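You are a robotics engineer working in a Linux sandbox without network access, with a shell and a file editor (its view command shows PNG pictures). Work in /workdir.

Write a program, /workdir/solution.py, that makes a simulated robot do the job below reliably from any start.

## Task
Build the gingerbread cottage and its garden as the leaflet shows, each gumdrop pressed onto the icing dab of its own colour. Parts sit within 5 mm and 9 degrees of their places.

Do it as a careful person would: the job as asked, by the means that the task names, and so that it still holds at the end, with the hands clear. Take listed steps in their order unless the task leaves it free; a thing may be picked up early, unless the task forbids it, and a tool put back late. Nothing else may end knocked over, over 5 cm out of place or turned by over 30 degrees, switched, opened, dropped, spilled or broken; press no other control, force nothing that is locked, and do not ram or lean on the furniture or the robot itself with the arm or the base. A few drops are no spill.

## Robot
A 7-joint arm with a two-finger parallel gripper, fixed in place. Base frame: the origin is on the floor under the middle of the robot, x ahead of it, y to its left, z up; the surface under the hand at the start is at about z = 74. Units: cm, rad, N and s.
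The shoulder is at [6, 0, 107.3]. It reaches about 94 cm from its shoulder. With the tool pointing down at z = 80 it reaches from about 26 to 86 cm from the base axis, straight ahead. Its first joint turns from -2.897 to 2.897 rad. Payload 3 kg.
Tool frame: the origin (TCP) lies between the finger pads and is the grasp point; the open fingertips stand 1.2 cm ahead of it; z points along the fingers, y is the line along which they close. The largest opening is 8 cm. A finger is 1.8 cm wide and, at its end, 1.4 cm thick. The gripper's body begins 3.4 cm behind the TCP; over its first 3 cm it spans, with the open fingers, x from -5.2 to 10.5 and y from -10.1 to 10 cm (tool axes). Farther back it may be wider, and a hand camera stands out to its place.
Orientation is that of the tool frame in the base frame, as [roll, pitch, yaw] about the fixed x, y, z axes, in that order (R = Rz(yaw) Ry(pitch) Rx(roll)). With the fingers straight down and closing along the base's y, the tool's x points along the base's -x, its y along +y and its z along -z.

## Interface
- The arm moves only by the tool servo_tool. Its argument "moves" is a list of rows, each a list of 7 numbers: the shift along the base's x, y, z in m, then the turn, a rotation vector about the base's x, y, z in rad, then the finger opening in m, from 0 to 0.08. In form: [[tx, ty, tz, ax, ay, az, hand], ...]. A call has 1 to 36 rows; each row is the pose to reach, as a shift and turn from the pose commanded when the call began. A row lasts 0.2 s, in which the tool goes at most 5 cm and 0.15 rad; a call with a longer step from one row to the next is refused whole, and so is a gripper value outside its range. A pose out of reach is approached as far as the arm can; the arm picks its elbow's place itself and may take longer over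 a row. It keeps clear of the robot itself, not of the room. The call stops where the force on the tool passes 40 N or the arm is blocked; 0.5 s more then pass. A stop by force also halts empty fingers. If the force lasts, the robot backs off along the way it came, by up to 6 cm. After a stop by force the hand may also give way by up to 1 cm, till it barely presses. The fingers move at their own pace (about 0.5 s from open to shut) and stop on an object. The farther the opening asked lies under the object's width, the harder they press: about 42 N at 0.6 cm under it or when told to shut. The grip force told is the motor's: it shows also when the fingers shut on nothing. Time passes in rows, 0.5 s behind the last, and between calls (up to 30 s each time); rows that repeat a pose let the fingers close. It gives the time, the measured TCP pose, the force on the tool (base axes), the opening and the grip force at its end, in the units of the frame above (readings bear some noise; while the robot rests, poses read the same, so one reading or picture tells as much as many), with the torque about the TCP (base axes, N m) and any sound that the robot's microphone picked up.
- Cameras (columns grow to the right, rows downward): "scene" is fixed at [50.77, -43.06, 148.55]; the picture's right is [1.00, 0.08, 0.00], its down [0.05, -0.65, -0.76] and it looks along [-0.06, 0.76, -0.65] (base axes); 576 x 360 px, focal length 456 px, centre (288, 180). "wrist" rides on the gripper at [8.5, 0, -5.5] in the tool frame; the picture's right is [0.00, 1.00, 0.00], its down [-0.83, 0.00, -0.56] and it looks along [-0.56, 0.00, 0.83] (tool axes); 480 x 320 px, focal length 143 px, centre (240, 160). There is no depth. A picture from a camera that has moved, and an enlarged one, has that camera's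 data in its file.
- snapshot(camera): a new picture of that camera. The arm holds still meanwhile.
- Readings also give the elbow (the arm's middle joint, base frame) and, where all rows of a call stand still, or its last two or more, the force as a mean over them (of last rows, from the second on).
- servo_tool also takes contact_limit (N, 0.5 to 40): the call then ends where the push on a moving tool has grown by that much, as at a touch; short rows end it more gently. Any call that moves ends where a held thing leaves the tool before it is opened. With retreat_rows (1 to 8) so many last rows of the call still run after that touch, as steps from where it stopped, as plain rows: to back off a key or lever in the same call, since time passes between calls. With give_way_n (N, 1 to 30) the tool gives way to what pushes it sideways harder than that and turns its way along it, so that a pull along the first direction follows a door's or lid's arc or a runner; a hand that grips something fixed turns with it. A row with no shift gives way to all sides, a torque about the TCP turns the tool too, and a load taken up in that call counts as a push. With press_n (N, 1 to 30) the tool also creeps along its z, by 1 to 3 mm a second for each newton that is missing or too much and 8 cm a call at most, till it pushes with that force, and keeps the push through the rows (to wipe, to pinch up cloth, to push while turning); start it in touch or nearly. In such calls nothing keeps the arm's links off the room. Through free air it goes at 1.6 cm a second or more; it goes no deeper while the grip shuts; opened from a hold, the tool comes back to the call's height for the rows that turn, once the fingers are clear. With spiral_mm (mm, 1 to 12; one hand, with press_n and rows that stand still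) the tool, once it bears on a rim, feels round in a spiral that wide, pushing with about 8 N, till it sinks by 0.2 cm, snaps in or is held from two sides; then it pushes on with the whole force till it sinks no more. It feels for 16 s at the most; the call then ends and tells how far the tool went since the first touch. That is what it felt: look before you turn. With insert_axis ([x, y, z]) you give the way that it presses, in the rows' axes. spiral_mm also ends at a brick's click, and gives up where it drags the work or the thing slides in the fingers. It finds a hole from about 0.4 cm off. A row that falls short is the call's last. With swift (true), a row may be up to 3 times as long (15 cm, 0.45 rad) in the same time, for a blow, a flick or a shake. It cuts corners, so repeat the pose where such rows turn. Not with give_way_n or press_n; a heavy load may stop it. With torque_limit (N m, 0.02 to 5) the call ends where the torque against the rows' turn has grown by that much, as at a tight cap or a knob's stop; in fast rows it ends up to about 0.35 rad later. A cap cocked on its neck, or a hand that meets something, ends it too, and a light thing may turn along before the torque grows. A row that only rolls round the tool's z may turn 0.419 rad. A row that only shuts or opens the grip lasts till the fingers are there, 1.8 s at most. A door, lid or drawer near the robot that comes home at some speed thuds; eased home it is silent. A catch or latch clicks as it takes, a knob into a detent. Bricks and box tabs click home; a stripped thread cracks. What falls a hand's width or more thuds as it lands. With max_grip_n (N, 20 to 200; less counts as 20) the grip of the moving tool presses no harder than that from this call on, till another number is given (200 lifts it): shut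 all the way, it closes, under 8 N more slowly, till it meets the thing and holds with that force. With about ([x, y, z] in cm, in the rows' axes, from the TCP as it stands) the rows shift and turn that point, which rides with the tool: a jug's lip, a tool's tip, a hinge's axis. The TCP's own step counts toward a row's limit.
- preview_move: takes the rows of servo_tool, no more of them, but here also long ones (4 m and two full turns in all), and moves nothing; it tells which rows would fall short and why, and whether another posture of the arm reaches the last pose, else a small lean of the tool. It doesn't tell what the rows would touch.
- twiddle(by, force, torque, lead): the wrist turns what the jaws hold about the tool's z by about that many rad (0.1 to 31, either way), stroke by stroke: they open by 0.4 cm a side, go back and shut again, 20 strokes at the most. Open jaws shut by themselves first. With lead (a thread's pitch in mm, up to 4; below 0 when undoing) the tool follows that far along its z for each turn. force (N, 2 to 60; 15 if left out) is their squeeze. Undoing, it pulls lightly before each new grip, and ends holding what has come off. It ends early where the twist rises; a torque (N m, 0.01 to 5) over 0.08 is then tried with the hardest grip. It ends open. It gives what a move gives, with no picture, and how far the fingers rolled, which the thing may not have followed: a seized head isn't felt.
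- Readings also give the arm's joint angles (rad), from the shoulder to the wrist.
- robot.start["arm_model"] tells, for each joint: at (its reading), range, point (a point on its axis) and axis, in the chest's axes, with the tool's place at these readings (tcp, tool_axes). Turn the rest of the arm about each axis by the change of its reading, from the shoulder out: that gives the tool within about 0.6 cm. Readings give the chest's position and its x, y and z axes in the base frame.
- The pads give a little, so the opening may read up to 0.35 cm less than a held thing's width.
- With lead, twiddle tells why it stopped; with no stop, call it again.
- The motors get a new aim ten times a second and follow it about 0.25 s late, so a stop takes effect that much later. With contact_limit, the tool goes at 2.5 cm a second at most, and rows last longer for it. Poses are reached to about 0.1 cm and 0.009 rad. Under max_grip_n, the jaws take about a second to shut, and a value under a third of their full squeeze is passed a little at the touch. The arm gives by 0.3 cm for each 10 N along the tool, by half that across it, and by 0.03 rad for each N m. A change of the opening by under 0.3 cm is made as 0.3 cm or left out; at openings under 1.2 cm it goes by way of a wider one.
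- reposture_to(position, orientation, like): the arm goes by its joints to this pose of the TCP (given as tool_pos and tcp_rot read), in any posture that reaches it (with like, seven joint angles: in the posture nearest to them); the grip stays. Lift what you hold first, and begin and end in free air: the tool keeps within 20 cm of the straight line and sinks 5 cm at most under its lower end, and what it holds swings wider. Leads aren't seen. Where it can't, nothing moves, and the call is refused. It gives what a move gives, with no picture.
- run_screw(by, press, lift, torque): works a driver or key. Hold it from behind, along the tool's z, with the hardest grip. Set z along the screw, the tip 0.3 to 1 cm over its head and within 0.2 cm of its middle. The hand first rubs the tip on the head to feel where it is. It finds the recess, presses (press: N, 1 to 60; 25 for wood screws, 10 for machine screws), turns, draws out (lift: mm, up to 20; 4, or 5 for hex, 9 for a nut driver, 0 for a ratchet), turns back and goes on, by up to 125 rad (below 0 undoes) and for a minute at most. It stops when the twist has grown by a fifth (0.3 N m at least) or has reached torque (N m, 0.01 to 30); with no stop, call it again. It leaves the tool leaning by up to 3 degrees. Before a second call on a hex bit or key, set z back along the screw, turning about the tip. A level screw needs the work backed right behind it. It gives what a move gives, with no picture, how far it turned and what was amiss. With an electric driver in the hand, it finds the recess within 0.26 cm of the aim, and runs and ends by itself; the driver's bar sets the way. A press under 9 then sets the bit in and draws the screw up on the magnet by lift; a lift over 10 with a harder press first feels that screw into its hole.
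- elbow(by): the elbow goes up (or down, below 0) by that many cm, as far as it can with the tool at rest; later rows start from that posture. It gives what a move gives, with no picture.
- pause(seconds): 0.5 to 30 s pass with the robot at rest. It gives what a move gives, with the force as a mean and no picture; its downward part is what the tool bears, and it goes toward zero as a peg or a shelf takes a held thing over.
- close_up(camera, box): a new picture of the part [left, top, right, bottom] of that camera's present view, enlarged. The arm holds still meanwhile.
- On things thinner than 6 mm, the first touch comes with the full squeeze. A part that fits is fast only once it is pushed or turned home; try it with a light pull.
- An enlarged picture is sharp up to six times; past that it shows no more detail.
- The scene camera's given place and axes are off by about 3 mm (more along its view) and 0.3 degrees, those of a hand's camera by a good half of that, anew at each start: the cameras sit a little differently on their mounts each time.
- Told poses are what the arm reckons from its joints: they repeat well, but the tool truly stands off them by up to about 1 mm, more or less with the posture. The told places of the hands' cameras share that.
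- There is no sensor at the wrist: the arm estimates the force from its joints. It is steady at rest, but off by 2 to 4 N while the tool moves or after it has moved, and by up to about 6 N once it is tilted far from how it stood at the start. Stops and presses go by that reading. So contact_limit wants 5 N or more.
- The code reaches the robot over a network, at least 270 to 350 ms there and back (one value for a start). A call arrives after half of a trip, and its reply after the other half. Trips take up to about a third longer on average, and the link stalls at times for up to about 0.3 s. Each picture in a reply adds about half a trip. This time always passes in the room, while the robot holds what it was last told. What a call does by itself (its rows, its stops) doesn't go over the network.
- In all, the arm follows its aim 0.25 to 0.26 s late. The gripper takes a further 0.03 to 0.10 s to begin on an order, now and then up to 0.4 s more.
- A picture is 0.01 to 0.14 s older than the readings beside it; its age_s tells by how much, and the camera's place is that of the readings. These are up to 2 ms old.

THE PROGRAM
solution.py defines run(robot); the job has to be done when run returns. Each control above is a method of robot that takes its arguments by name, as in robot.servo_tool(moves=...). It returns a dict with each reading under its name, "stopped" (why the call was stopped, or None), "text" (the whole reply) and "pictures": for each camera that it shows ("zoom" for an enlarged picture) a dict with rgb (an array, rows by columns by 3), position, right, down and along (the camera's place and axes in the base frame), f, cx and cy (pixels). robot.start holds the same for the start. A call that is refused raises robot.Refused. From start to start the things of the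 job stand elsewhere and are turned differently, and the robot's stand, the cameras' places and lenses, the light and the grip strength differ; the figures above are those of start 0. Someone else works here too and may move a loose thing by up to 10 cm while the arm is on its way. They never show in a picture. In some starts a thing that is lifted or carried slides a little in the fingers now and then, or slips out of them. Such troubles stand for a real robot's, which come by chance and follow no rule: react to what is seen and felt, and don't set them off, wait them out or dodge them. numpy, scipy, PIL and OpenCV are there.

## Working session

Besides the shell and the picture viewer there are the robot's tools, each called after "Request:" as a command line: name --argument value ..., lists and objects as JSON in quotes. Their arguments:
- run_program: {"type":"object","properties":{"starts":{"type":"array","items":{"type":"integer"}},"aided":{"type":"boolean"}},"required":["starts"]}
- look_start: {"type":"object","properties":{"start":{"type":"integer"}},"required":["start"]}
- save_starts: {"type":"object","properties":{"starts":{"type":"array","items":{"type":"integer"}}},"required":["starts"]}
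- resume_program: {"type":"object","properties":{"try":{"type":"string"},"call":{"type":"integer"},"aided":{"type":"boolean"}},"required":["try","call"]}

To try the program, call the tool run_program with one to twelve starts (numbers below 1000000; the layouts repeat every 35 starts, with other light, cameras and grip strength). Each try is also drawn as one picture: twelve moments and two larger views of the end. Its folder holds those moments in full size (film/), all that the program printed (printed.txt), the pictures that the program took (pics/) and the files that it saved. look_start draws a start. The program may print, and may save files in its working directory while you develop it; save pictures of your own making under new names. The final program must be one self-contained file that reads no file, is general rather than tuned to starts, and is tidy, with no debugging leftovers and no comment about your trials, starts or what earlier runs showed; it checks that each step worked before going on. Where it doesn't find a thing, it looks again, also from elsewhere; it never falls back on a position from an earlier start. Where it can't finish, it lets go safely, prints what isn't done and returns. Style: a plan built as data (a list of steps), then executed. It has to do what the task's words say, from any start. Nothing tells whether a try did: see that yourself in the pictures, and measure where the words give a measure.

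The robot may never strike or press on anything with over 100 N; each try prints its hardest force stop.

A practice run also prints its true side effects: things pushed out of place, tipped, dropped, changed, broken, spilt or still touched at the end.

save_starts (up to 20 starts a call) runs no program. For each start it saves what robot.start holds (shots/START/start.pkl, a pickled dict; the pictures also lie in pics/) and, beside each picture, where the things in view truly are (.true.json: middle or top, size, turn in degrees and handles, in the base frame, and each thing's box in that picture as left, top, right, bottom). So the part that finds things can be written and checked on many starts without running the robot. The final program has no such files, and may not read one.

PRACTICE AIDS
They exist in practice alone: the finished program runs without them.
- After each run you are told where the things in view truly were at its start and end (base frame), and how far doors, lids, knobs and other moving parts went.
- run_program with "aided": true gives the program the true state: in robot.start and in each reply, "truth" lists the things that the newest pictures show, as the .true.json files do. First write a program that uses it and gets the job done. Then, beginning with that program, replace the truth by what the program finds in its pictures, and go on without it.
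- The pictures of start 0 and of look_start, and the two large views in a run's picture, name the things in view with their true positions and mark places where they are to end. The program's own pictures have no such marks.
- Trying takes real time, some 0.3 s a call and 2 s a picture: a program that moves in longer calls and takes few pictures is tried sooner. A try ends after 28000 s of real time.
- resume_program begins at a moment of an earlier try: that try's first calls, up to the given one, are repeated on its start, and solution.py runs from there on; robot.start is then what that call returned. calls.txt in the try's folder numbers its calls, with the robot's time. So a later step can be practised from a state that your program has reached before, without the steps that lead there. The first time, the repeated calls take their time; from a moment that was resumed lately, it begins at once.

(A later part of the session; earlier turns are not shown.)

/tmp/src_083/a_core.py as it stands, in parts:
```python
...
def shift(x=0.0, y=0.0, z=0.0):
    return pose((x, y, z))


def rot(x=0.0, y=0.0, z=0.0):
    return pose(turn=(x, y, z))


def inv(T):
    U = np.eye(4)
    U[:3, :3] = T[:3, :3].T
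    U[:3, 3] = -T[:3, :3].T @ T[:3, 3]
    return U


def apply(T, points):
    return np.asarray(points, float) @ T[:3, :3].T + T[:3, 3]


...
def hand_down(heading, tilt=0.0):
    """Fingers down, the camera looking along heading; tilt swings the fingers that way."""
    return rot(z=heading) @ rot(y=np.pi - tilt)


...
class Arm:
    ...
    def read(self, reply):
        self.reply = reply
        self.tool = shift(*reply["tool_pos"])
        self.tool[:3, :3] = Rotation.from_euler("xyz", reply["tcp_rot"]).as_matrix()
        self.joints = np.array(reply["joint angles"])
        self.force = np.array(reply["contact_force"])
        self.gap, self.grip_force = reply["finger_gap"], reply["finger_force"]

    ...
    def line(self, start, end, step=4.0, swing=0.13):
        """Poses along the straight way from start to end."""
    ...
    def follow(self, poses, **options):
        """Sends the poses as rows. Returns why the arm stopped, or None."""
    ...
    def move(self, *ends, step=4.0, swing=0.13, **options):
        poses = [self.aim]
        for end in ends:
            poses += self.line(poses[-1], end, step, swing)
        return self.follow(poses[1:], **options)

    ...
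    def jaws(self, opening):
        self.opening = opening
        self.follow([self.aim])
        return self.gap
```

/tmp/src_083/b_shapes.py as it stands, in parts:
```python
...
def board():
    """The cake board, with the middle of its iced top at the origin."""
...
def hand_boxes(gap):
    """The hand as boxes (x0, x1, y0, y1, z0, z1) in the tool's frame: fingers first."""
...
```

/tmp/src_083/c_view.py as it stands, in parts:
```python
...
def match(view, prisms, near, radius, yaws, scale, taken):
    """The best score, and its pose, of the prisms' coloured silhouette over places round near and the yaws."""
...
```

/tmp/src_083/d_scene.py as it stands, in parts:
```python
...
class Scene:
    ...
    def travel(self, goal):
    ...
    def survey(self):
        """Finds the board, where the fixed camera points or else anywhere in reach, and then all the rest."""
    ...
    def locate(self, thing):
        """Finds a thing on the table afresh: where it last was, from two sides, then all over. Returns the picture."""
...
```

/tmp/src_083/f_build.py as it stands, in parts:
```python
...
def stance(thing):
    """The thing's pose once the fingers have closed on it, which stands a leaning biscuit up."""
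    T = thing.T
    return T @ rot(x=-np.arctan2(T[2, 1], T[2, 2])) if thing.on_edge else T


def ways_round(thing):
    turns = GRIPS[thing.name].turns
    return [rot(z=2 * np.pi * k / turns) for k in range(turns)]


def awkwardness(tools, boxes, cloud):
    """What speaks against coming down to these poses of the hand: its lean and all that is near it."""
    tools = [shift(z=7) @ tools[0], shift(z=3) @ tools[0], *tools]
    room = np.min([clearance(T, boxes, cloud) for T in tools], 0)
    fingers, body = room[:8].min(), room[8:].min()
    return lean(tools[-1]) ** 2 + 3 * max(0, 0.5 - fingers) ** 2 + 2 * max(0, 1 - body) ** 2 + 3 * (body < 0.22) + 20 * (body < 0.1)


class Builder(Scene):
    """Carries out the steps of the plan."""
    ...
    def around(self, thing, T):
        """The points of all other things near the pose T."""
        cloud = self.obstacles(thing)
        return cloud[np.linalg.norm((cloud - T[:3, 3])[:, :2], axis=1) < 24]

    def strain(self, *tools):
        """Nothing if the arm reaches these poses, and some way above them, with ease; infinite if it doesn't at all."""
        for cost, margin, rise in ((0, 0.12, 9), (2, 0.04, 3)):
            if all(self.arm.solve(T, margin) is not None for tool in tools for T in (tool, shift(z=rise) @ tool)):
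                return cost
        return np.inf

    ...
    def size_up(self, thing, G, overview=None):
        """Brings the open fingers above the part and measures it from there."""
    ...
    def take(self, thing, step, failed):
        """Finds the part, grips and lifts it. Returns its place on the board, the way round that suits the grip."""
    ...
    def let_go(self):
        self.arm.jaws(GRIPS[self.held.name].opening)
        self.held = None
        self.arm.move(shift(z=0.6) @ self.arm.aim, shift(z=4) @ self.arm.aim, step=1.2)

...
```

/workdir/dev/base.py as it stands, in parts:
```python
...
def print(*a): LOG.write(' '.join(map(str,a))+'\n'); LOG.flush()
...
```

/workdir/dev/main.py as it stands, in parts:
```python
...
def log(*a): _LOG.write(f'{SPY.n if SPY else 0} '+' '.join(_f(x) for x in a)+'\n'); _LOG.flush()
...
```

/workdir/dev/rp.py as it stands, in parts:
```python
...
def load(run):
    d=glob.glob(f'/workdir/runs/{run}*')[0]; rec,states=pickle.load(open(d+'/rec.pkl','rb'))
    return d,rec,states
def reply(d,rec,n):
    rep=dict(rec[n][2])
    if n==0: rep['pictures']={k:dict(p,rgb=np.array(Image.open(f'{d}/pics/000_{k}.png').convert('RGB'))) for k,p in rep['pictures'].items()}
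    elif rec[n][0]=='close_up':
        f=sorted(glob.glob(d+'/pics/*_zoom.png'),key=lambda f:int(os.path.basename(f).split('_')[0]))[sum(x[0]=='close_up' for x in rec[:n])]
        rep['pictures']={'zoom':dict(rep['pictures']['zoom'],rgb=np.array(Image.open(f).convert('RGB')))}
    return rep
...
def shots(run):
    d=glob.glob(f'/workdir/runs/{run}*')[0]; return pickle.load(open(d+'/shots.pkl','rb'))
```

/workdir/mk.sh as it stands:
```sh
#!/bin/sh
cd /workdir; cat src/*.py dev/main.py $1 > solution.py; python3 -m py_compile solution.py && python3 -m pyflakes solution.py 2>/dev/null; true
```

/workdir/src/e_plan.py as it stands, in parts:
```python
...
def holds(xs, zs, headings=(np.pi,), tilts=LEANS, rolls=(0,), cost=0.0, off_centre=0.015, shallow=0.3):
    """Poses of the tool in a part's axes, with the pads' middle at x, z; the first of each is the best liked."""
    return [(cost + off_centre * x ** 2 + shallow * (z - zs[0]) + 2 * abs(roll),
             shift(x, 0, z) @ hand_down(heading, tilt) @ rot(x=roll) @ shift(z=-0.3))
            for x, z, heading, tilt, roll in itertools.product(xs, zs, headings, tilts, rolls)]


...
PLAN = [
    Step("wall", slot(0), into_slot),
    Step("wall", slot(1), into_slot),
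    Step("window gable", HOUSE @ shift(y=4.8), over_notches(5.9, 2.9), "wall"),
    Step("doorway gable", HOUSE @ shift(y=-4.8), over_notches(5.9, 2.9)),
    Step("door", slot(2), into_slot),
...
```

```bash
cd /workdir && cat > dev/h1.py <<'E'
import glob,re,collections,sys
S=collections.defaultdict(list)
for d in sorted(glob.glob('/workdir/runs/*')):
    r=int(d.split('/')[-1][:3])
    if r<int(sys.argv[1]): continue
    try: L=open(d+'/log.txt').read().split('\n')
    except: continue
    last=None;crash=False
    for l in L:
        w=l.split()
        if len(w)<2: continue
        if w[1]=='choose':
            m=re.match(r'\d+ choose (.*?) ([\d.]+) \[(.*?)\] (\S+) (\S+)',l)
            if m: last=(m[1],m[3],m[4],m[5]); crash=False
        if w[1]=='SOUND' and 'crash' in l: crash=True
        if w[1]=='gripped' and last:
            S[last].append((d.split('/')[-1],w[0],crash,w[2],w[3])); crash=False
for k in sorted(S):
    if k[0] in sys.argv[2:]:
        v=S[k]; print(k,len(v),'broken',[(a,b) for a,b,c,_,_ in v if c], sorted(set(x[3] for x in v)))
E
python3 dev/h1.py 64 fence door "forked tree" "pointed tree"; cat runs/103_start173/calls.txt | sed -n 303,314p | cut -c1-250
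```

```text
('door', '0.6 0.0 5.55', '-0.0', '-1.0') 3 broken [('083_start158', '129')] ['0.57', '0.58', '0.73']
('door', '0.645 0.0 5.547', '0.149', '-0.989') 9 broken [] ['0.55', '0.56', '0.57', '0.58', '0.59']
('door', '0.689 0.0 5.537', '0.296', '-0.955') 10 broken [] ['0.55', '0.56', '0.57', '0.58', '0.59']
('door', '0.769 -0.0 5.498', '-0.565', '0.825') 6 broken [] ['0.54', '0.55', '0.56', '0.57', '0.59']
('door', '0.804 0.0 4.92', '0.682', '-0.732') 2 broken [] ['0.57', '0.58']
('fence', '-1.63 0.0 3.27', '0.435', '0.9') 6 broken [] ['0.6', '0.61']
('fence', '-1.63 0.0 3.92', '0.435', '0.9') 2 broken [] ['0.6']
('fence', '0.839 -0.0 3.587', '-0.296', '0.955') 2 broken [] ['0.59', '0.6']
('fence', '0.839 -0.0 3.937', '-0.296', '0.955') 10 broken [] ['0.58', '0.59', '0.6']
('fence', '0.839 0.0 3.587', '0.296', '-0.955') 1 broken [] ['0.59']
('fence', '0.839 0.0 3.937', '0.296', '-0.955') 2 broken [] ['0.59']
('fence', '0.88 -0.0 3.27', '-0.435', '0.9') 8 broken [('103_start168', '336'), ('103_start173', '311')] ['0.59', '0.6', '0.61', '0.64', '0.69']
('fence', '0.88 -0.0 3.92', '-0.435', '0.9') 2 broken [] ['0.59']
('fence', '0.88 -0.0 4.17', '-0.435', '0.9') 1 broken [] ['0.58']
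('fence', '0.88 0.0 3.27', '0.435', '-0.9') 1 broken [] ['0.59']
('fence', '0.88 0.0 3.92', '0.435', '-0.9') 4 broken [] ['0.6']
('fence', '1.589 -0.0 3.287', '-0.296', '0.955') 2 broken [] ['0.6', '0.61']
('fence', '1.589 -0.0 3.937', '-0.296', '0.955') 3 broken [] ['0.58', '0.6']
('fence', '1.589 0.0 3.287', '0.296', '-0.955') 1 broken [] ['0.6']
('fence', '1.589 0.0 3.937', '0.296', '-0.955') 2 broken [] ['0.59']
('fence', '2.2 0.0 3.95', '-0.0', '-1.0') 1 broken [] ['0.58']
('fence', '2.245 -0.0 3.297', '-0.149', '0.989') 1 broken [] ['0.6']
('fence', '2.33 -0.0 3.27', '-0.435', '0.9') 1 broken [] ['0.61']
('fence', '2.766 0.0 4.198', '-0.112', '-0.994') 1 broken [] ['0.59']
('fence', '2.822 0.0 3.299', '0.075', '-0.997') 1 broken [] ['0.61']
('forked tree', '-0.0 0.0 7.5', '-0.0', '-1.0') 6 broken [] ['0.58', '0.59', '0.6', '0.61']
('forked tree', '0.089 -0.0 7.487', '-0.296', '0.955') 22 broken [] ['0.58', '0.59', '0.6', '0.61']
('forked tree', '0.169 -0.0 7.448', '-0.565', '0.825') 1 broken [] ['0.6']
('pointed tree', '-0.089 0.0 8.487', '-0.296', '-0.955') 1 broken [] ['0.6']
('pointed tree', '0.0 -0.0 8.5', '-0.0', '1.0') 32 broken [] ['0.58', '0.59', '0.6', '0.61']
('pointed tree', '0.045 -0.0 8.497', '-0.149', '0.989') 1 broken [] ['0.59']
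('pointed tree', '0.089 -0.0 8.487', '-0.296', '0.955') 1 broken [] ['0.6']
303 619.4 s close_up
304 626.2 s servo_tool
305 627.4 s servo_tool
306 630.8 s servo_tool
307 631.2 s close_up
308 632.6 s servo_tool
309 634.5 s servo_tool
310 635.7 s servo_tool
311 637.0 s servo_tool
312 637.5 s close_up
313 639.3 s servo_tool
314 645.6 s servo_tool
```

```bash
cd /workdir && cat dev/v1.py; cat dev/x_stat2.py; cat /tmp/x.py; cat dev/mkres.py; cat dev/st2.py
```

```text
from rp import *
def show(run,ns,cols=4,scale=.8,k=1):
    S=shots(run); ims=[]; tags=[]
    for n in ns:
        nx=min([m for m in S if m>n] or [n]); b,v=at(run,n); b2,_=at(run,nx); items=[]
        if b.held:
            i=b.things.index(b.held); same=b2.held is not None and b2.things.index(b2.held)==i
            items.append((b.held.shape,v.tool@(b2.hold if same else b.hold),b.blockers(b.held)))
        items.append((b.board.shape,b2.board.T,b.blockers(b.board)))
        for t in b2.things[2:]:
            if t is not b2.held and t.T is not None and not(b.held and b.things.index(b.held)==b2.things.index(t)) and np.linalg.norm((t.T-v.tool)[:2,3])<4 and t.kind!='rack': items.append((t.shape,t.T,b2.blockers(t)))
        ims.append(overlay(v,items,k) if OV else np.clip(v.rgb*200,0,255).astype(np.uint8)); tags.append(n)
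    sheet(ims,cols,tags,scale)
OV=True
if __name__=='__main__':
    run=sys.argv[1]; a=sys.argv[2:]
    if 'raw' in a: OV=False; a.remove('raw')
    S=sorted(shots(run)); ns=[]
    for x in a:
        if '-' in x: lo,hi=map(int,x.split('-')); ns+=[n for n in S if lo<=n<=hi]
        else: ns.append(int(x))
    show(run,ns,cols=min(4,len(ns)) if len(ns)>4 else 2,scale=.75 if len(ns)>4 else 1.3)

def _run(robot):
    b=Builder(robot); arm=b.arm; b.survey(); rng=np.random.default_rng(SEED)
    out=open('stat.txt','w')
    for k,step in enumerate(PLAN[:4][::-1]):
        if not ORDER(k): continue
        thing=next(t for t in b.things if t.name==step.part and t.step is None); thing.step=step
        try:
            ov=b.locate(thing.carrier); G,turn,goal=b.choose(thing,step,[]); thing.T=thing.T@turn; b.size_up(thing,G,ov)
        except Exception as e: out.write(f'skip {step.part} {e}\n'); continue
        tool=stance(thing)@G; P=stance(thing); arm.heard=''
        arm.move(shift(z=3)@tool,shift(z=2)@tool,step=1.5)
        if arm.move(tool,step=.6,contact_limit=8): arm.move(shift(z=4)@tool); continue
        for n,a in enumerate(ORDER(k)):
            o=dict(x=0,y=0,z=0,r=0,w=0,p=0,o=1.5,m=0,a=.46); o.update({w[0]:float(w[1:]) for w in a.split(',')}); s=rng.choice([-1,1])
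            at=shift(*apply(G,[0,0,.3]))
            nat=P@shift(o['x'],0,o['z'])@shift(*rng.normal(0,[.04,.02,.04]))@at@rot(*rng.normal(0,.001,3))@rot(y=o['p'])@inv(at)@G
            T=nat@shift(y=o['y']*s)@shift(z=.3)@rot(x=o['r']*s,z=o['w']*s)@shift(z=-.3)
            arm.opening=o['o']; arm.follow([arm.aim,arm.aim,*arm.line(arm.aim,T,.8),T])
            if 'crash' in arm.heard: out.write(f'before {a}\n'); break
            if o['m']: arm.jaws(o['m'])
            g0=arm.gap; t0=arm.reply['clock']; arm.jaws(o['a'])
            X='crash' in arm.heard
            out.write(f"{step.part.split()[0]} {n} {a} {g0} {arm.gap} {arm.grip_force} {arm.reply['clock']-t0:.1f} {int(X)}\n"); out.flush()
            if X: break
            if o['y'] or o['r'] or o['w']: arm.move(nat)
        arm.jaws(1.5); arm.move(shift(z=4)@tool,step=1.2)
SEED=3
def ORDER(k):
    V=['o1.6,a.49','o1.5,a.49','o1.4,a.49','o1.2,a.49']; V=V[k:]+V[:k]
    return [v for v in V for _ in range(10)]+[v+(',z.9' if k>1 else ',w.03') for v in V for _ in range(5)]
"""mkres.py RUN N [STEPS]: solution.py that resumes the plan at the step that began at call N"""
import sys,pickle,base64,glob,os
d=glob.glob(f'/workdir/runs/{sys.argv[1]}*')[0]; n=int(sys.argv[2]); steps=int(sys.argv[3]) if len(sys.argv)>3 else 99
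rec,states=pickle.load(open(d+'/rec.pkl','rb'))
assert n in states,sorted(states)
last=[x for x in rec[:n+1] if x[0]!='close_up' and 'joint angles' in x[2]][-1][2]
last={k:v for k,v in last.items() if k not in('truth','pictures')}
start={k:v for k,v in rec[0][2].items() if k!='truth'}
blob=base64.b64encode(pickle.dumps((start,last,states[n]))).decode()
open('/tmp/x_resume.py','w').write(f'''
def _run(robot):
    import base64
    start,last,state=pickle.loads(base64.b64decode("{blob}"))
    start['pictures']['wrist']['rgb']=np.zeros((320,480,3),np.uint8)
    robot.start=start; robot.rec[0]=('start',{{}},robot.slim(start))
    b=Builder(robot)
    idx,things,b.camera.white,b.camera.amend,aim,b.arm.opening=state
    for t,(nm_,c,l) in zip(b.things,things):
        t.carrier=None if c is None else b.things[c]; t.local=l; t.step=next((s for s in PLAN if s.part==t.name and np.linalg.norm((s.goal-l)[:3,3])<1),None) if t.carrier is b.board else None
    b.arm.read(last); b.arm.aim=aim
    try:
        for step in PLAN[idx:idx+{steps}]: b.do(step)
    except Trouble as t: print('Stopped',t)
    b.withdraw()
''')
os.system('/workdir/mk.sh /tmp/x_resume.py')
print(open(d+'/calls.txt').read().split('\n')[n-2:n+2])
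import sys,glob,itertools
for r in sys.argv[1:]:
  for d in sorted(glob.glob(f'/workdir/runs/{r}*')):
    L=[l.split() for l in open(d+'/stat.txt')]; o=d[-12:]+':'; last=None
    for w in L:
        if len(w)!=8 or w[0]=='skip': o+=' <'+' '.join(w)+'>'; continue
        if w[1]=='0': o+='\n  '+w[0]+':'; last=None
        if w[2]!=last: o+=' '+w[2]+'='; last=w[2]
        o+=f'X({w[3]}>{w[4]}/{w[5]}/{w[6]})' if w[7]=='1' else ('d' if float(w[6])>1.6 else '.')
    print(o)
```

```bash
cd /workdir/dev && python3 v1.py 103_start173 307 312 315 321 raw && python3 - <<'E'
import pickle
for run,ns in (('103_start173',range(306,314)),('103_start168',range(331,339))):
    rec,_=pickle.load(open(f'/workdir/runs/{run}/rec.pkl','rb'))
    for n in ns:
        k,kw,r=rec[n]
        print(n,k,len(kw.get('moves',[])),kw.get('moves',[[0]*7])[-1][-1],r.get('clock'),r.get('tool_pos'),r.get('contact_force'),r.get('ft_torque'),r.get('finger_gap'),r.get('finger_force'))
        for t in r.get('truth',[]):
            if 'fence' in t['name'] and n in(307,310,311,312,335,336,332): print('    ',{a:b for a,b in t.items() if a not in('box',)})
E
```

```text
306 servo_tool 13 0.015 630.8 [51.45, 34.32, 81.54] [-0.9, 0.7, 0.6] [-0.08, -0.07, 0.13] 1.51 0.1
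307 close_up 0 0 None None None None None None
     {'name': 'gingerbread fence', 'centre': [52.1, 35.0, 76.9], 'size': [6.0, 0.6, 4.2], 'yaw': 47.0, 'tilt': 0, 'foot_top_z': [74.8, 79.0]}
     {'name': 'gingerbread fence', 'centre': [19.6, 48.4, 77.1], 'size': [6.0, 0.6, 4.2], 'yaw': 135.0, 'tilt': 0, 'foot_top_z': [75.0, 79.2]}
308 servo_tool 2 0.015 632.6 [51.5, 34.29, 80.11] [-1.9, 1.3, 0.0] [-0.12, -0.2, -0.02] 1.51 0.0
309 servo_tool 5 0.015 634.5 [51.49, 34.3, 78.09] [-0.4, 0.7, 0.5] [-0.12, 0.03, 0.33] 1.51 0.2
310 servo_tool 1 0.01 635.7 [51.55, 34.24, 78.08] [-0.1, 1.0, 0.1] [-0.12, 0.14, 0.14] 0.99 0.1
     {'name': 'gingerbread fence', 'centre': [52.1, 35.0, 76.9], 'size': [6.0, 0.6, 4.2], 'yaw': 47.0, 'tilt': 0, 'foot_top_z': [74.8, 79.0]}
     {'name': 'gingerbread fence', 'centre': [19.6, 48.4, 77.1], 'size': [6.0, 0.6, 4.2], 'yaw': 135.0, 'tilt': 0, 'foot_top_z': [75.0, 79.2]}
311 servo_tool 1 0.0046 637.0 [51.55, 34.25, 78.06] [-0.1, 1.0, 0.1] [-0.12, 0.15, 0.14] 0.64 22.6
     {'name': 'gingerbread fence', 'centre': [134.7, -1873.8, -5997.9], 'size': [6.0, 0.6, 4.2], 'yaw': 47.0, 'tilt': 0, 'foot_top_z': [-6000.0, -5995.8]}
     {'name': 'gingerbread fence', 'centre': [19.6, 48.4, 77.1], 'size': [6.0, 0.6, 4.2], 'yaw': 135.0, 'tilt': 0, 'foot_top_z': [75.0, 79.2]}
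312 close_up 0 0 None None None None None None
     {'name': 'gingerbread fence', 'centre': [134.7, -1873.8, -5997.9], 'size': [6.0, 0.6, 4.2], 'yaw': 47.0, 'tilt': 0, 'foot_top_z': [-6000.0, -5995.8]}
     {'name': 'gingerbread fence', 'centre': [19.6, 48.4, 77.1], 'size': [6.0, 0.6, 4.2], 'yaw': 135.0, 'tilt': 0, 'foot_top_z': [75.0, 79.2]}
313 servo_tool 4 0.0046 639.3 [51.51, 34.27, 81.59] [-0.1, 0.4, -0.6] [0.01, 0.01, -0.05] 0.64 22.8
331 servo_tool 25 0.015 746.8 [76.49, 28.18, 81.63] [1.1, 0.4, -0.8] [0.21, 0.15, 0.01] 1.5 0.0
332 close_up 0 0 None None None None None None
     {'name': 'gingerbread fence', 'centre': [76.2, 29.1, 76.9], 'size': [6.0, 0.6, 4.2], 'yaw': 103.0, 'tilt': 0, 'foot_top_z': [74.8, 79.0]}
     {'name': 'gingerbread fence', 'centre': [53.1, 54.1, 77.1], 'size': [6.0, 0.6, 4.2], 'yaw': -129.0, 'tilt': 0, 'foot_top_z': [75.0, 79.2]}
333 servo_tool 2 0.015 748.7 [76.47, 27.89, 80.09] [0.0, -0.3, 0.1] [0.22, -0.05, 0.0] 1.5 0.1
334 servo_tool 5 0.015 750.6 [76.47, 27.83, 78.01] [0.3, -1.0, -0.1] [0.28, -0.01, -0.06] 1.5 0.0
335 servo_tool 1 0.01 751.7 [76.47, 27.83, 78.02] [0.3, -1.0, -0.1] [0.29, 0.0, -0.06] 0.99 0.0
     {'name': 'gingerbread fence', 'centre': [76.2, 29.1, 76.9], 'size': [6.0, 0.6, 4.2], 'yaw': 103.0, 'tilt': 0, 'foot_top_z': [74.8, 79.0]}
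     {'name': 'gingerbread fence', 'centre': [53.1, 54.1, 77.1], 'size': [6.0, 0.6, 4.2], 'yaw': -129.0, 'tilt': 0, 'foot_top_z': [75.0, 79.2]}
336 servo_tool 1 0.0046 753.0 [76.51, 27.9, 78.06] [0.2, 0.2, 0.0] [0.15, 0.0, -0.04] 0.69 38.2
     {'name': 'gingerbread fence', 'centre': [155.9, -1873.8, -5997.9], 'size': [6.0, 0.6, 4.2], 'yaw': 103.0, 'tilt': 1, 'foot_top_z': [-6000.0, -5995.8]}
     {'name': 'gingerbread fence', 'centre': [53.1, 54.1, 77.1], 'size': [6.0, 0.6, 4.2], 'yaw': -129.0, 'tilt': 0, 'foot_top_z': [75.0, 79.2]}
337 servo_tool 1 0.015 754.3 [76.49, 27.9, 78.03] [0.3, 0.2, -0.1] [0.16, 0.01, -0.04] 1.48 0.0
338 servo_tool 4 0.015 756.0 [76.42, 27.81, 82.03] [1.8, 0.0, -0.2] [0.16, 0.18, -0.03] 1.48 0.1
```

View /workdir/pics/m.png

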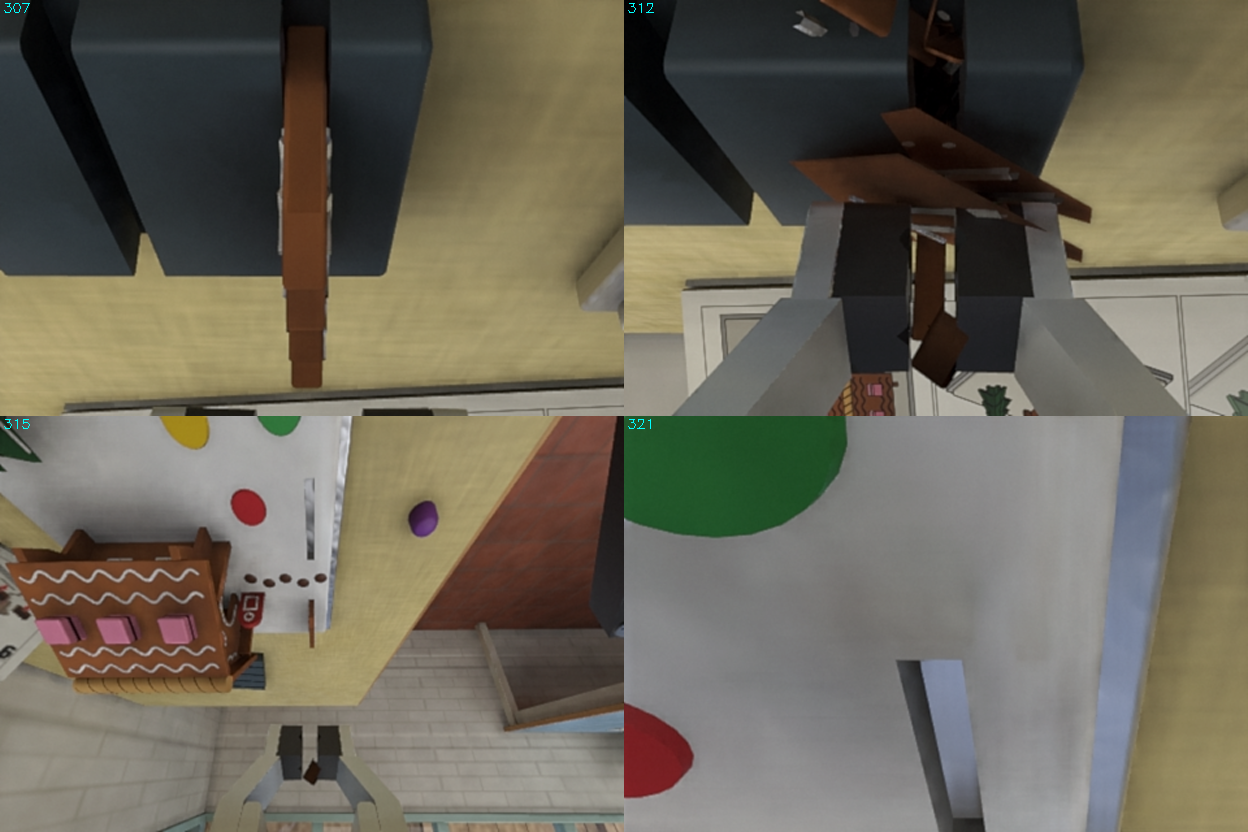

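```bash
cd /workdir && cat > dev/x_fence.py <<'E'

def _run(robot):
    b=Builder(robot); arm=b.arm; b.survey(); rng=np.random.default_rng(int(robot.start['tool_pos'][0]*100))
    out=open('stat.txt','w')
    for k,name in enumerate(('pointed tree','forked tree','door')):
        step=next(s for s in PLAN if s.part==name); thing=next(t for t in b.things if t.name==name)
        try:
            b.take(thing,step,[])
            b.travel(shift(*apply(b.board.T,[k*8-8,0,10]))@hand_down(arm.stance(arm.aim)[2]))
            arm.move(shift(z=-10.2+thing.shape.high[2])@arm.aim,step=1)
            b.let_go(); b.things.remove(thing)
        except Trouble as e: out.write(f'skip {name} {e}\n'); return
    step=PLAN[10]
    for thing in [t for t in b.things if t.name=='fence']:
        V=list(VARIANTS); Gs={}
        for a in V:
            o=dict(x=0,z=3,t=0,o=1.5,m=1.0,a=.46,h=np.pi); o.update({w[0]:float(w[1:]) for w in a.split(',')})
            Gs[a]=(o,holds([o['x']],[o['z']],(o['h'],),[o['t']])[0][1])
        try:
            ov=b.locate(thing.carrier)
            cloud=b.around(thing,thing.T)
            def cost(turn): return sum(min(9,b.strain(stance(thing)@turn@G)+awkwardness([stance(thing)@turn@G],hand_boxes(1.5),cloud)) for _,G in Gs.values())
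            thing.T=thing.T@min(ways_round(thing),key=cost)
            V=[a for a in V if b.strain(stance(thing)@Gs[a][1])+awkwardness([stance(thing)@Gs[a][1]],hand_boxes(1.5),cloud)<2.5]
            G=Gs[V[0]][1]; b.size_up(thing,G,ov)
        except Exception as e: out.write(f'skip fence {e}\n'); continue
        tool=stance(thing)@G; arm.heard=''
        arm.move(shift(z=3)@tool,shift(z=2)@tool,step=1.5)
        if arm.move(tool,step=.6,contact_limit=8): arm.move(shift(z=4)@tool); continue
        P=stance(thing); n=0; X=False
        for rep in range(REPS):
          for a in rng.permutation(V):
            o,G=Gs[a]; at=shift(*apply(G,[0,0,.3]))
            T=P@shift(*rng.normal(0,[.05,.03,.04]))@at@rot(*rng.normal(0,.002,3))@inv(at)@G
            arm.opening=o['o']; arm.follow([arm.aim,arm.aim,*arm.line(arm.aim,T,.8),T])
            if 'crash' in arm.heard: out.write(f'before {a}\n'); X=True; break
            if o['m']: arm.jaws(o['m'])
            g0=arm.gap; t0=arm.reply['clock']; arm.jaws(o['a'])
            X='crash' in arm.heard
            out.write(f"fence {n} {a} {g0} {arm.gap} {arm.grip_force} {arm.reply['clock']-t0:.1f} {int(X)}\n"); out.flush(); n+=1
            if X: break
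          if X: break
        arm.jaws(1.5); arm.move(shift(z=4)@arm.aim,step=1.2)
E
cat > /tmp/x.py <<'E'
REPS=12
VARIANTS=['x.75,z3,t.45','x-1.5,z3,t.45','x.75,z3.6,t.3','x.75,z3.3,t.3','x0,z3,t0','x1.5,z3,t.3','x.75,z3.6,t.45']
E
cat > dev/st3.py <<'E'
import sys,glob,collections,numpy as np
S=collections.defaultdict(list)
for r in sys.argv[1:]:
  for d in sorted(glob.glob(f'/workdir/runs/{r}*')):
    try: L=[l.split() for l in open(d+'/stat.txt')]
    except: continue
    for w in L:
        if len(w)!=8 or w[0]=='skip': print(d[-12:],' '.join(w)); continue
        S[w[0],w[2]].append((int(w[7]),float(w[4]),float(w[5]),d[-3:]+'#'+w[1]+':'+w[3]))
for k in sorted(S):
    v=S[k]; ok=[x for x in v if not x[0]] or [(0,0,0)]
    print(*k,len(v),'broken',sum(x[0] for x in v),'gap %.3f force %.1f max %.1f'%(np.mean([x[1] for x in ok]),np.mean([x[2] for x in ok]),max(x[2] for x in ok)),*[x[3] for x in v if x[0]])
E
./mk.sh "dev/x_fence.py /tmp/x.py"
```

```text
(no output)
```

Request:
run_program --starts '[173,174,176,169]' --aided true

```text
start 173: the program ran to its end; ended at 563 s after 344 calls; force stops 1, the hardest at 40 N; side effects: gb fence0 broken; gb fence1 broken; picture: runs/104_start173/film.png
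truly, at the start (base frame, cm): iced cake board middle [33.3, 48.0, 75.1], turned -45.0 degrees; gingerbread side wall middle [18.3, 72.5, 78.2], turned 35.0 degrees; doorway gable middle [13.9, 78.7, 79.7], turned 35.0 degrees; gingerbread roof panel middle [7.4, 59.2, 75.0], turned -180.0 degrees; gingerbread fence middle [52.2, 34.9, 76.9], turned 47.0 degrees; gingerbread side wall middle [20.5, 69.4, 78.2], turned 35.0 degrees; window gable middle [16.1, 75.6, 79.7], turned 35.0 degrees; gingerbread roof panel middle [-4.3, 71.4, 75.0], turned 53.0 degrees; gingerbread fence middle [54.8, 32.5, 76.9], turned 47.0 degrees; forked tree half middle [62.6, 25.0, 78.8], turned 47.0 degrees; pointed tree half middle [60.0, 27.5, 79.1], turned 47.0 degrees; red gingerbread door middle [57.4, 30.0, 77.3], turned 47.0 degrees; wafer roll middle [74.2, 27.8, 74.7], turned -107.0 degrees; red gumdrop middle [72.2, 19.1, 75.0], turned -156.0 degrees; yellow gumdrop middle [33.5, 19.5, 75.0], turned 76.0 degrees; green gumdrop middle [40.6, 29.8, 75.0], turned 139.0 degrees
truly, at the end (base frame, cm): iced cake board middle [33.3, 48.0, 75.1], turned -45.0 degrees; gingerbread side wall middle [18.3, 72.5, 78.2], turned 35.0 degrees; doorway gable middle [13.9, 78.7, 79.7], turned 35.0 degrees; gingerbread roof panel middle [7.4, 59.2, 75.0], turned -180.0 degrees; gingerbread fence middle [134.7, -1873.8, -5997.9], turned 47.0 degrees; gingerbread side wall middle [20.5, 69.4, 78.2], turned 35.0 degrees; window gable middle [16.1, 75.6, 79.7], turned 35.0 degrees; gingerbread roof panel middle [-4.3, 71.4, 75.0], turned 53.0 degrees; gingerbread fence middle [-148.1, -2156.7, -5997.9], turned 46.0 degrees; forked tree half middle [29.1, 49.4, 76.3], turned 43.0 degrees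; pointed tree half middle [24.7, 57.6, 76.3], turned 39.0 degrees; red gingerbread door middle [39.1, 42.4, 78.5], turned 47.0 degrees; wafer roll middle [74.2, 27.8, 74.7], turned -107.0 degrees; red gumdrop middle [72.2, 19.1, 75.0], turned -156.0 degrees; purple gumdrop middle [20.7, 34.5, 75.0], turned -68.0 degrees; narrow slotted block middle [57.2, 30.2, 75.0], turned -43.0 degrees

start 174: the program ran to its end; ended at 227 s after 120 calls; force stops 0; side effects: gb fence0 broken; gb fence1 broken; picture: runs/104_start174/film.png
truly, at the start (base frame, cm): iced cake board middle [39.9, 38.8, 75.1], turned -131.0 degrees; gingerbread side wall middle [29.7, 62.1, 78.2], turned 58.0 degrees; doorway gable middle [23.2, 66.1, 79.7], turned 58.0 degrees; gingerbread roof panel middle [14.5, 50.3, 75.0], turned -84.0 degrees; gingerbread fence middle [67.0, 32.0, 76.9], turned 52.0 degrees; gingerbread side wall middle [32.9, 60.1, 78.2], turned 58.0 degrees; window gable middle [26.5, 64.1, 79.7], turned 58.0 degrees; gingerbread roof panel middle [10.3, 75.9, 75.0], turned 150.0 degrees; gingerbread fence middle [69.8, 29.8, 76.9], turned 52.0 degrees; forked tree half middle [78.3, 23.2, 78.8], turned 52.0 degrees; pointed tree half middle [75.5, 25.4, 79.1], turned 52.0 degrees; red gingerbread door middle [72.6, 27.6, 77.3], turned 52.0 degrees; wafer roll middle [72.1, 6.7, 74.7], turned -45.0 degrees; red gumdrop middle [63.1, 38.9, 75.0], turned 96.0 degrees; yellow gumdrop middle [49.1, 24.3, 75.2], turned 162.0 degrees; green gumdrop middle [52.6, 13.3, 75.0], turned 136.0 degrees
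truly, at the end (base frame, cm): iced cake board middle [39.9, 38.8, 75.1], turned -131.0 degrees; gingerbread side wall middle [29.7, 62.1, 78.2], turned 58.0 degrees; doorway gable middle [23.2, 66.1, 79.7], turned 58.0 degrees; gingerbread roof panel middle [14.5, 50.3, 75.0], turned -84.0 degrees; gingerbread fence middle [145.0, -1877.4, -5997.9], turned 52.0 degrees; gingerbread side wall middle [32.9, 60.1, 78.2], turned 58.0 degrees; window gable middle [26.5, 64.1, 79.7], turned 58.0 degrees; gingerbread roof panel middle [10.3, 75.9, 75.0], turned 150.0 degrees; gingerbread fence middle [-137.9, -2160.2, -5997.9], turned 52.0 degrees; forked tree half middle [38.5, 36.9, 80.0], turned 53.0 degrees; pointed tree half middle [45.3, 44.7, 80.3], turned 50.0 degrees; wafer roll middle [72.1, 6.7, 74.7], turned -45.0 degrees; red gumdrop middle [63.1, 38.9, 75.0], turned 96.0 degrees; purple gumdrop middle [68.7, 11.4, 75.0], turned -22.0 degrees; narrow slotted block middle [72.6, 27.6, 75.0], turned -38.0 degrees; blue sweet tile middle [58.6, 20.3, 74.5], turned -45.0 degrees

start 176: the program ran to its end; ended at 279 s after 151 calls; force stops 0; side effects: gb fence0 broken; gb fence1 broken; picture: runs/104_start176/film.png
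truly, at the start (base frame, cm): iced cake board middle [43.9, 35.8, 75.1], turned -44.0 degrees; gingerbread side wall middle [25.5, 57.0, 78.2], turned 28.0 degrees; doorway gable middle [21.9, 63.7, 79.7], turned 28.0 degrees; gingerbread roof panel middle [14.3, 45.2, 75.0], turned 66.0 degrees; gingerbread fence middle [63.3, 28.0, 76.9], turned 40.0 degrees; gingerbread side wall middle [27.3, 53.7, 78.2], turned 28.0 degrees; window gable middle [23.7, 60.3, 79.7], turned 28.0 degrees; gingerbread roof panel middle [6.8, 67.4, 75.0], turned 138.0 degrees; gingerbread fence middle [65.6, 25.3, 76.9], turned 40.0 degrees; forked tree half middle [72.6, 17.0, 78.8], turned 40.0 degrees; pointed tree half middle [70.3, 19.8, 79.1], turned 40.0 degrees; red gingerbread door middle [67.9, 22.5, 77.3], turned 40.0 degrees; wafer roll middle [87.9, 15.0, 74.7], turned 24.0 degrees; red gumdrop middle [38.1, 14.2, 75.0], turned 81.0 degrees; yellow gumdrop middle [50.2, 8.4, 75.5], turned 123.0 degrees; green gumdrop middle [67.8, 9.4, 75.0], turned 149.0 degrees
truly, at the end (base frame, cm): iced cake board middle [43.9, 35.8, 75.1], turned -44.0 degrees; gingerbread side wall middle [25.5, 57.0, 78.2], turned 28.0 degrees; doorway gable middle [21.9, 63.7, 79.7], turned 28.0 degrees; gingerbread roof panel middle [14.3, 45.2, 75.0], turned 66.0 degrees; gingerbread fence middle [145.3, -1884.4, -5997.9], turned 41.0 degrees; gingerbread side wall middle [27.3, 53.7, 78.2], turned 28.0 degrees; window gable middle [23.7, 60.3, 79.7], turned 28.0 degrees; gingerbread roof panel middle [6.8, 67.4, 75.0], turned 138.0 degrees; gingerbread fence middle [-137.5, -2167.3, -5997.9], turned 40.0 degrees; forked tree half middle [39.9, 37.8, 76.3], turned 32.0 degrees;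 pointed tree half middle [34.7, 44.9, 76.3], turned 46.0 degrees; red gingerbread door middle [49.6, 30.1, 78.6], turned 40.0 degrees; wafer roll middle [87.9, 15.0, 74.7], turned 24.0 degrees; yellow gumdrop middle [50.2, 8.4, 75.5], turned 123.0 degrees; green gumdrop middle [67.8, 9.4, 75.0], turned 149.0 degrees; narrow slotted block middle [68.3, 22.4, 75.0], turned -50.0 degrees

start 169: the program ran to its end; ended at 442 s after 255 calls; force stops 0; side effects: gb fence0 broken; gb fence1 broken; picture: runs/104_start169/film.png
truly, at the start (base frame, cm): iced cake board middle [42.7, 39.1, 75.1], turned -46.0 degrees; gingerbread side wall middle [34.2, 66.9, 78.2], turned 62.0 degrees; doorway gable middle [27.5, 70.5, 79.7], turned 62.0 degrees; gingerbread roof panel middle [21.5, 50.8, 75.0], turned 50.0 degrees; gingerbread fence middle [67.0, 31.6, 76.9], turned 41.0 degrees; gingerbread side wall middle [37.6, 65.1, 78.2], turned 62.0 degrees; window gable middle [30.9, 68.7, 79.7], turned 62.0 degrees; gingerbread roof panel middle [8.6, 60.7, 75.0], turned -85.0 degrees; gingerbread fence middle [69.3, 28.8, 76.9], turned 41.0 degrees; forked tree half middle [76.3, 20.6, 78.8], turned 41.0 degrees; pointed tree half middle [74.0, 23.4, 79.1], turned 41.0 degrees; red gingerbread door middle [71.7, 26.1, 77.3], turned 41.0 degrees; wafer roll middle [60.0, 3.0, 74.7], turned 44.0 degrees; red gumdrop middle [36.7, 23.0, 75.0], turned 171.0 degrees; yellow gumdrop middle [58.0, 23.4, 75.3], turned 86.0 degrees; green gumdrop middle [62.3, 41.0, 75.0], turned -10.0 degrees
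truly, at the end (base frame, cm): iced cake board middle [42.7, 39.1, 75.1], turned -46.0 degrees; gingerbread side wall middle [34.2, 66.9, 78.2], turned 62.0 degrees; doorway gable middle [27.5, 70.5, 79.7], turned 62.0 degrees; gingerbread roof panel middle [21.5, 50.8, 75.0], turned 50.0 degrees; gingerbread fence middle [148.5, -1880.9, -5997.9], turned 41.0 degrees; gingerbread side wall middle [37.6, 65.1, 78.2], turned 62.0 degrees; window gable middle [30.9, 68.7, 79.7], turned 62.0 degrees; gingerbread roof panel middle [8.6, 60.7, 75.0], turned -85.0 degrees; gingerbread fence middle [-134.4, -2163.7, -5997.9], turned 41.0 degrees; forked tree half middle [44.6, 41.4, 79.0], turned 43.0 degrees; pointed tree half middle [33.7, 48.5, 76.3], turned 44.0 degrees; wafer roll middle [60.0, 3.0, 74.7], turned 44.0 degrees; green gumdrop middle [62.3, 41.0, 75.0], turned -10.0 degrees; purple gumdrop middle [78.6, 8.4, 75.0], turned -111.0 degrees; narrow slotted block middle [71.6, 26.5, 75.0], turned -48.0 degrees; blue sweet tile middle [62.3, 15.0, 74.5], turned -53.0 degrees
```

```bash
cd /workdir && python3 dev/st3.py 104
```

```text
fence x-1.5,z3,t.45 21 broken 0 gap 0.603 force 5.0 max 6.7
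fence x.75,z3,t.45 27 broken 4 gap 0.604 force 5.0 max 8.3 169#36:0.98 173#66:0.99 173#17:0.99 174#0:0.99
fence x.75,z3.3,t.3 26 broken 2 gap 0.602 force 5.3 max 8.4 169#15:0.98 176#3:0.99
fence x.75,z3.6,t.3 25 broken 1 gap 0.585 force 4.9 max 8.0 174#9:0.99
fence x.75,z3.6,t.45 25 broken 0 gap 0.587 force 5.2 max 9.4
fence x0,z3,t0 23 broken 0 gap 0.603 force 5.0 max 8.3
fence x1.5,z3,t.3 24 broken 1 gap 0.604 force 5.1 max 8.4 176#17:0.99
```

```bash
cd /workdir/dev && cat > h2.py <<'E'
import pickle,glob,sys,numpy as np
from scipy.spatial.transform import Rotation as R
for d in sorted(glob.glob(f'/workdir/runs/{sys.argv[1]}*')):
    rec,_=pickle.load(open(d+'/rec.pkl','rb')); S=pickle.load(open(d+'/shots.pkl','rb'))
    L=[l.split() for l in open(d+'/stat.txt') if l.startswith('fence')]
    idx=[n for n,(k,kw,r) in enumerate(rec) if k=='servo_tool' and len(kw['moves'])==1 and abs(kw['moves'][0][6]-.0046)<1e-5][-len(L):]
    groups=[]
    for n,w in zip(idx,L):
        if w[1]=='0': groups.append([])
        groups[-1].append((n,w))
    for g in groups:
        m=min([m for m in S if m>g[0][0]] or [0])
        P=np.array([rec[n-1][2]['tool_pos'] for n,w in g]); Y=np.mean([R.from_euler('xyz',rec[n-1][2]['tcp_rot']).as_matrix()[:,1] for n,w in g],0)
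        y=(P-np.median(P,0))@Y; y-=y.mean()
        print(d[-3:],' '.join(f"{v*100:.0f}{'X' if w[7]=='1' else ''}" for v,(n,w) in zip(y,g)))
        n=g[-1][0]
        for k in (n-2,n-1,n): r=rec[k][2]; print('    ',r['clock'],r['tool_pos'],r['tcp_rot'],r['contact_force'],r['finger_gap'],r['finger_force'],[ (t['centre'],t['yaw'],t['tilt']) for t in r.get('truth',[]) if 'narrow' in t['name']])
E
python3 h2.py 104
```

```text
169 5 -4 -6 -3 -1 -3 2 -4 -2 -2 -4 3 8 10 -5 5X
     247.1 [68.9, 28.53, 78.38] [-3.136, 0.302, -2.432] [-0.7, 1.2, -0.8] 1.5 0.1 []
     248.2 [68.9, 28.52, 78.39] [-3.136, 0.302, -2.432] [-0.6, 1.4, -0.6] 0.98 0.0 []
     249.6 [68.9, 28.53, 78.38] [-3.136, 0.302, -2.432] [-0.6, 1.4, -0.9] 0.66 24.1 []
169 -0 0 -4 4 -2 -0 -3 -4 3 3 2 1 -6 -1 3 1 -1 2 2 -3 -3 -2 -2 -1 -0 0 6 6 5 6 -2 -0 -7 -3 -3 -1 3X
     436.8 [66.65, 31.3, 77.97] [3.141, 0.455, -2.429] [-0.5, 1.1, -2.0] 1.5 0.0 []
     437.8 [66.64, 31.31, 77.97] [3.141, 0.455, -2.429] [-0.4, 1.0, -2.1] 0.98 0.1 []
     439.2 [66.64, 31.3, 77.96] [3.141, 0.455, -2.429] [-0.5, 1.2, -2.0] 0.8 18.6 []
173 2 -9 -3 -3 -10 -10 -6 -6 2 6 3 -1 1 1 -2 3 -2 5 0 1 -2 2 6 -2 7 -4 2 11 -4 3 -5 4 -2 5 -4 -2 -4 0 -0 0 3 2 1 3 1 -2 -1 4 -3 0 -4 -3 -1 -2 1 1 0 6 3 -3 1 2 -1 -0 2 -1 7X
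     451.8 [54.12, 31.96, 77.98] [-3.14, 0.449, -2.335] [-0.1, 0.7, -0.2] 1.51 0.1 []
     452.8 [54.12, 31.96, 77.99] [-3.14, 0.45, -2.326] [-0.5, 0.7, -0.2] 0.99 0.0 []
     454.0 [54.13, 31.96, 77.99] [-3.14, 0.45, -2.326] [-0.5, 0.7, 0.0] 0.7 20.0 []
173 -7 -4 0 2 2 10 4 2 1 7 -7 -0 3 -2 -7 -4 1 -1X
     557.3 [51.44, 34.48, 77.96] [3.14, 0.452, -2.328] [-1.0, 1.1, -1.1] 1.48 0.1 []
     558.4 [51.42, 34.49, 77.95] [3.138, 0.452, -2.328] [-1.1, 1.1, -1.0] 0.99 0.0 []
     559.4 [51.42, 34.49, 77.95] [3.138, 0.452, -2.327] [-0.9, 1.3, -0.7] 1.16 18.3 []
174 -3 5 3 2 1 5 0 -4 -2 -7X
     198.2 [69.41, 29.2, 78.71] [-3.14, 0.295, -2.227] [1.0, 0.9, -2.4] 1.5 0.1 []
     199.4 [69.42, 29.2, 78.72] [-3.14, 0.295, -2.227] [1.0, 0.9, -2.4] 0.99 0.1 []
     201.3 [69.41, 29.19, 78.7] [-3.14, 0.295, -2.227] [1.0, 0.9, -2.4] 0.83 22.4 []
174 0X
     222.4 [66.56, 31.5, 78.0] [3.141, 0.454, -2.236] [0.5, 0.5, -1.2] 1.5 0.1 []
     223.7 [66.55, 31.51, 78.0] [3.141, 0.454, -2.236] [1.0, 0.2, -1.5] 0.99 0.1 []
     224.7 [66.64, 31.5, 77.98] [-3.142, 0.452, -2.236] [0.1, 0.8, -0.1] 0.7 36.3 []
176 -0 4 -1 -2X
     171.1 [64.97, 24.53, 78.32] [3.138, 0.302, -2.438] [-0.1, -1.2, 2.8] 1.48 0.0 []
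     172.3 [64.98, 24.52, 78.32] [3.138, 0.302, -2.438] [-0.1, -1.2, 2.9] 0.99 0.0 []
     174.3 [64.98, 24.53, 78.32] [3.138, 0.302, -2.438] [0.4, -1.5, 2.9] 1.13 16.7 []
176 -2 -7 1 5 5 4 -7 3 2 -1 -5 3 -3 1 -1 1 -0 0X
     273.2 [62.18, 26.76, 78.15] [-3.14, 0.3, -2.431] [-2.2, 1.6, 0.8] 1.48 0.1 []
     274.4 [62.18, 26.77, 78.14] [-3.14, 0.298, -2.431] [-2.4, 1.6, 0.8] 0.99 0.0 []
     276.2 [62.18, 26.77, 78.14] [-3.14, 0.298, -2.431] [-2.4, 1.5, 1.0] 0.72 21.1 []
```

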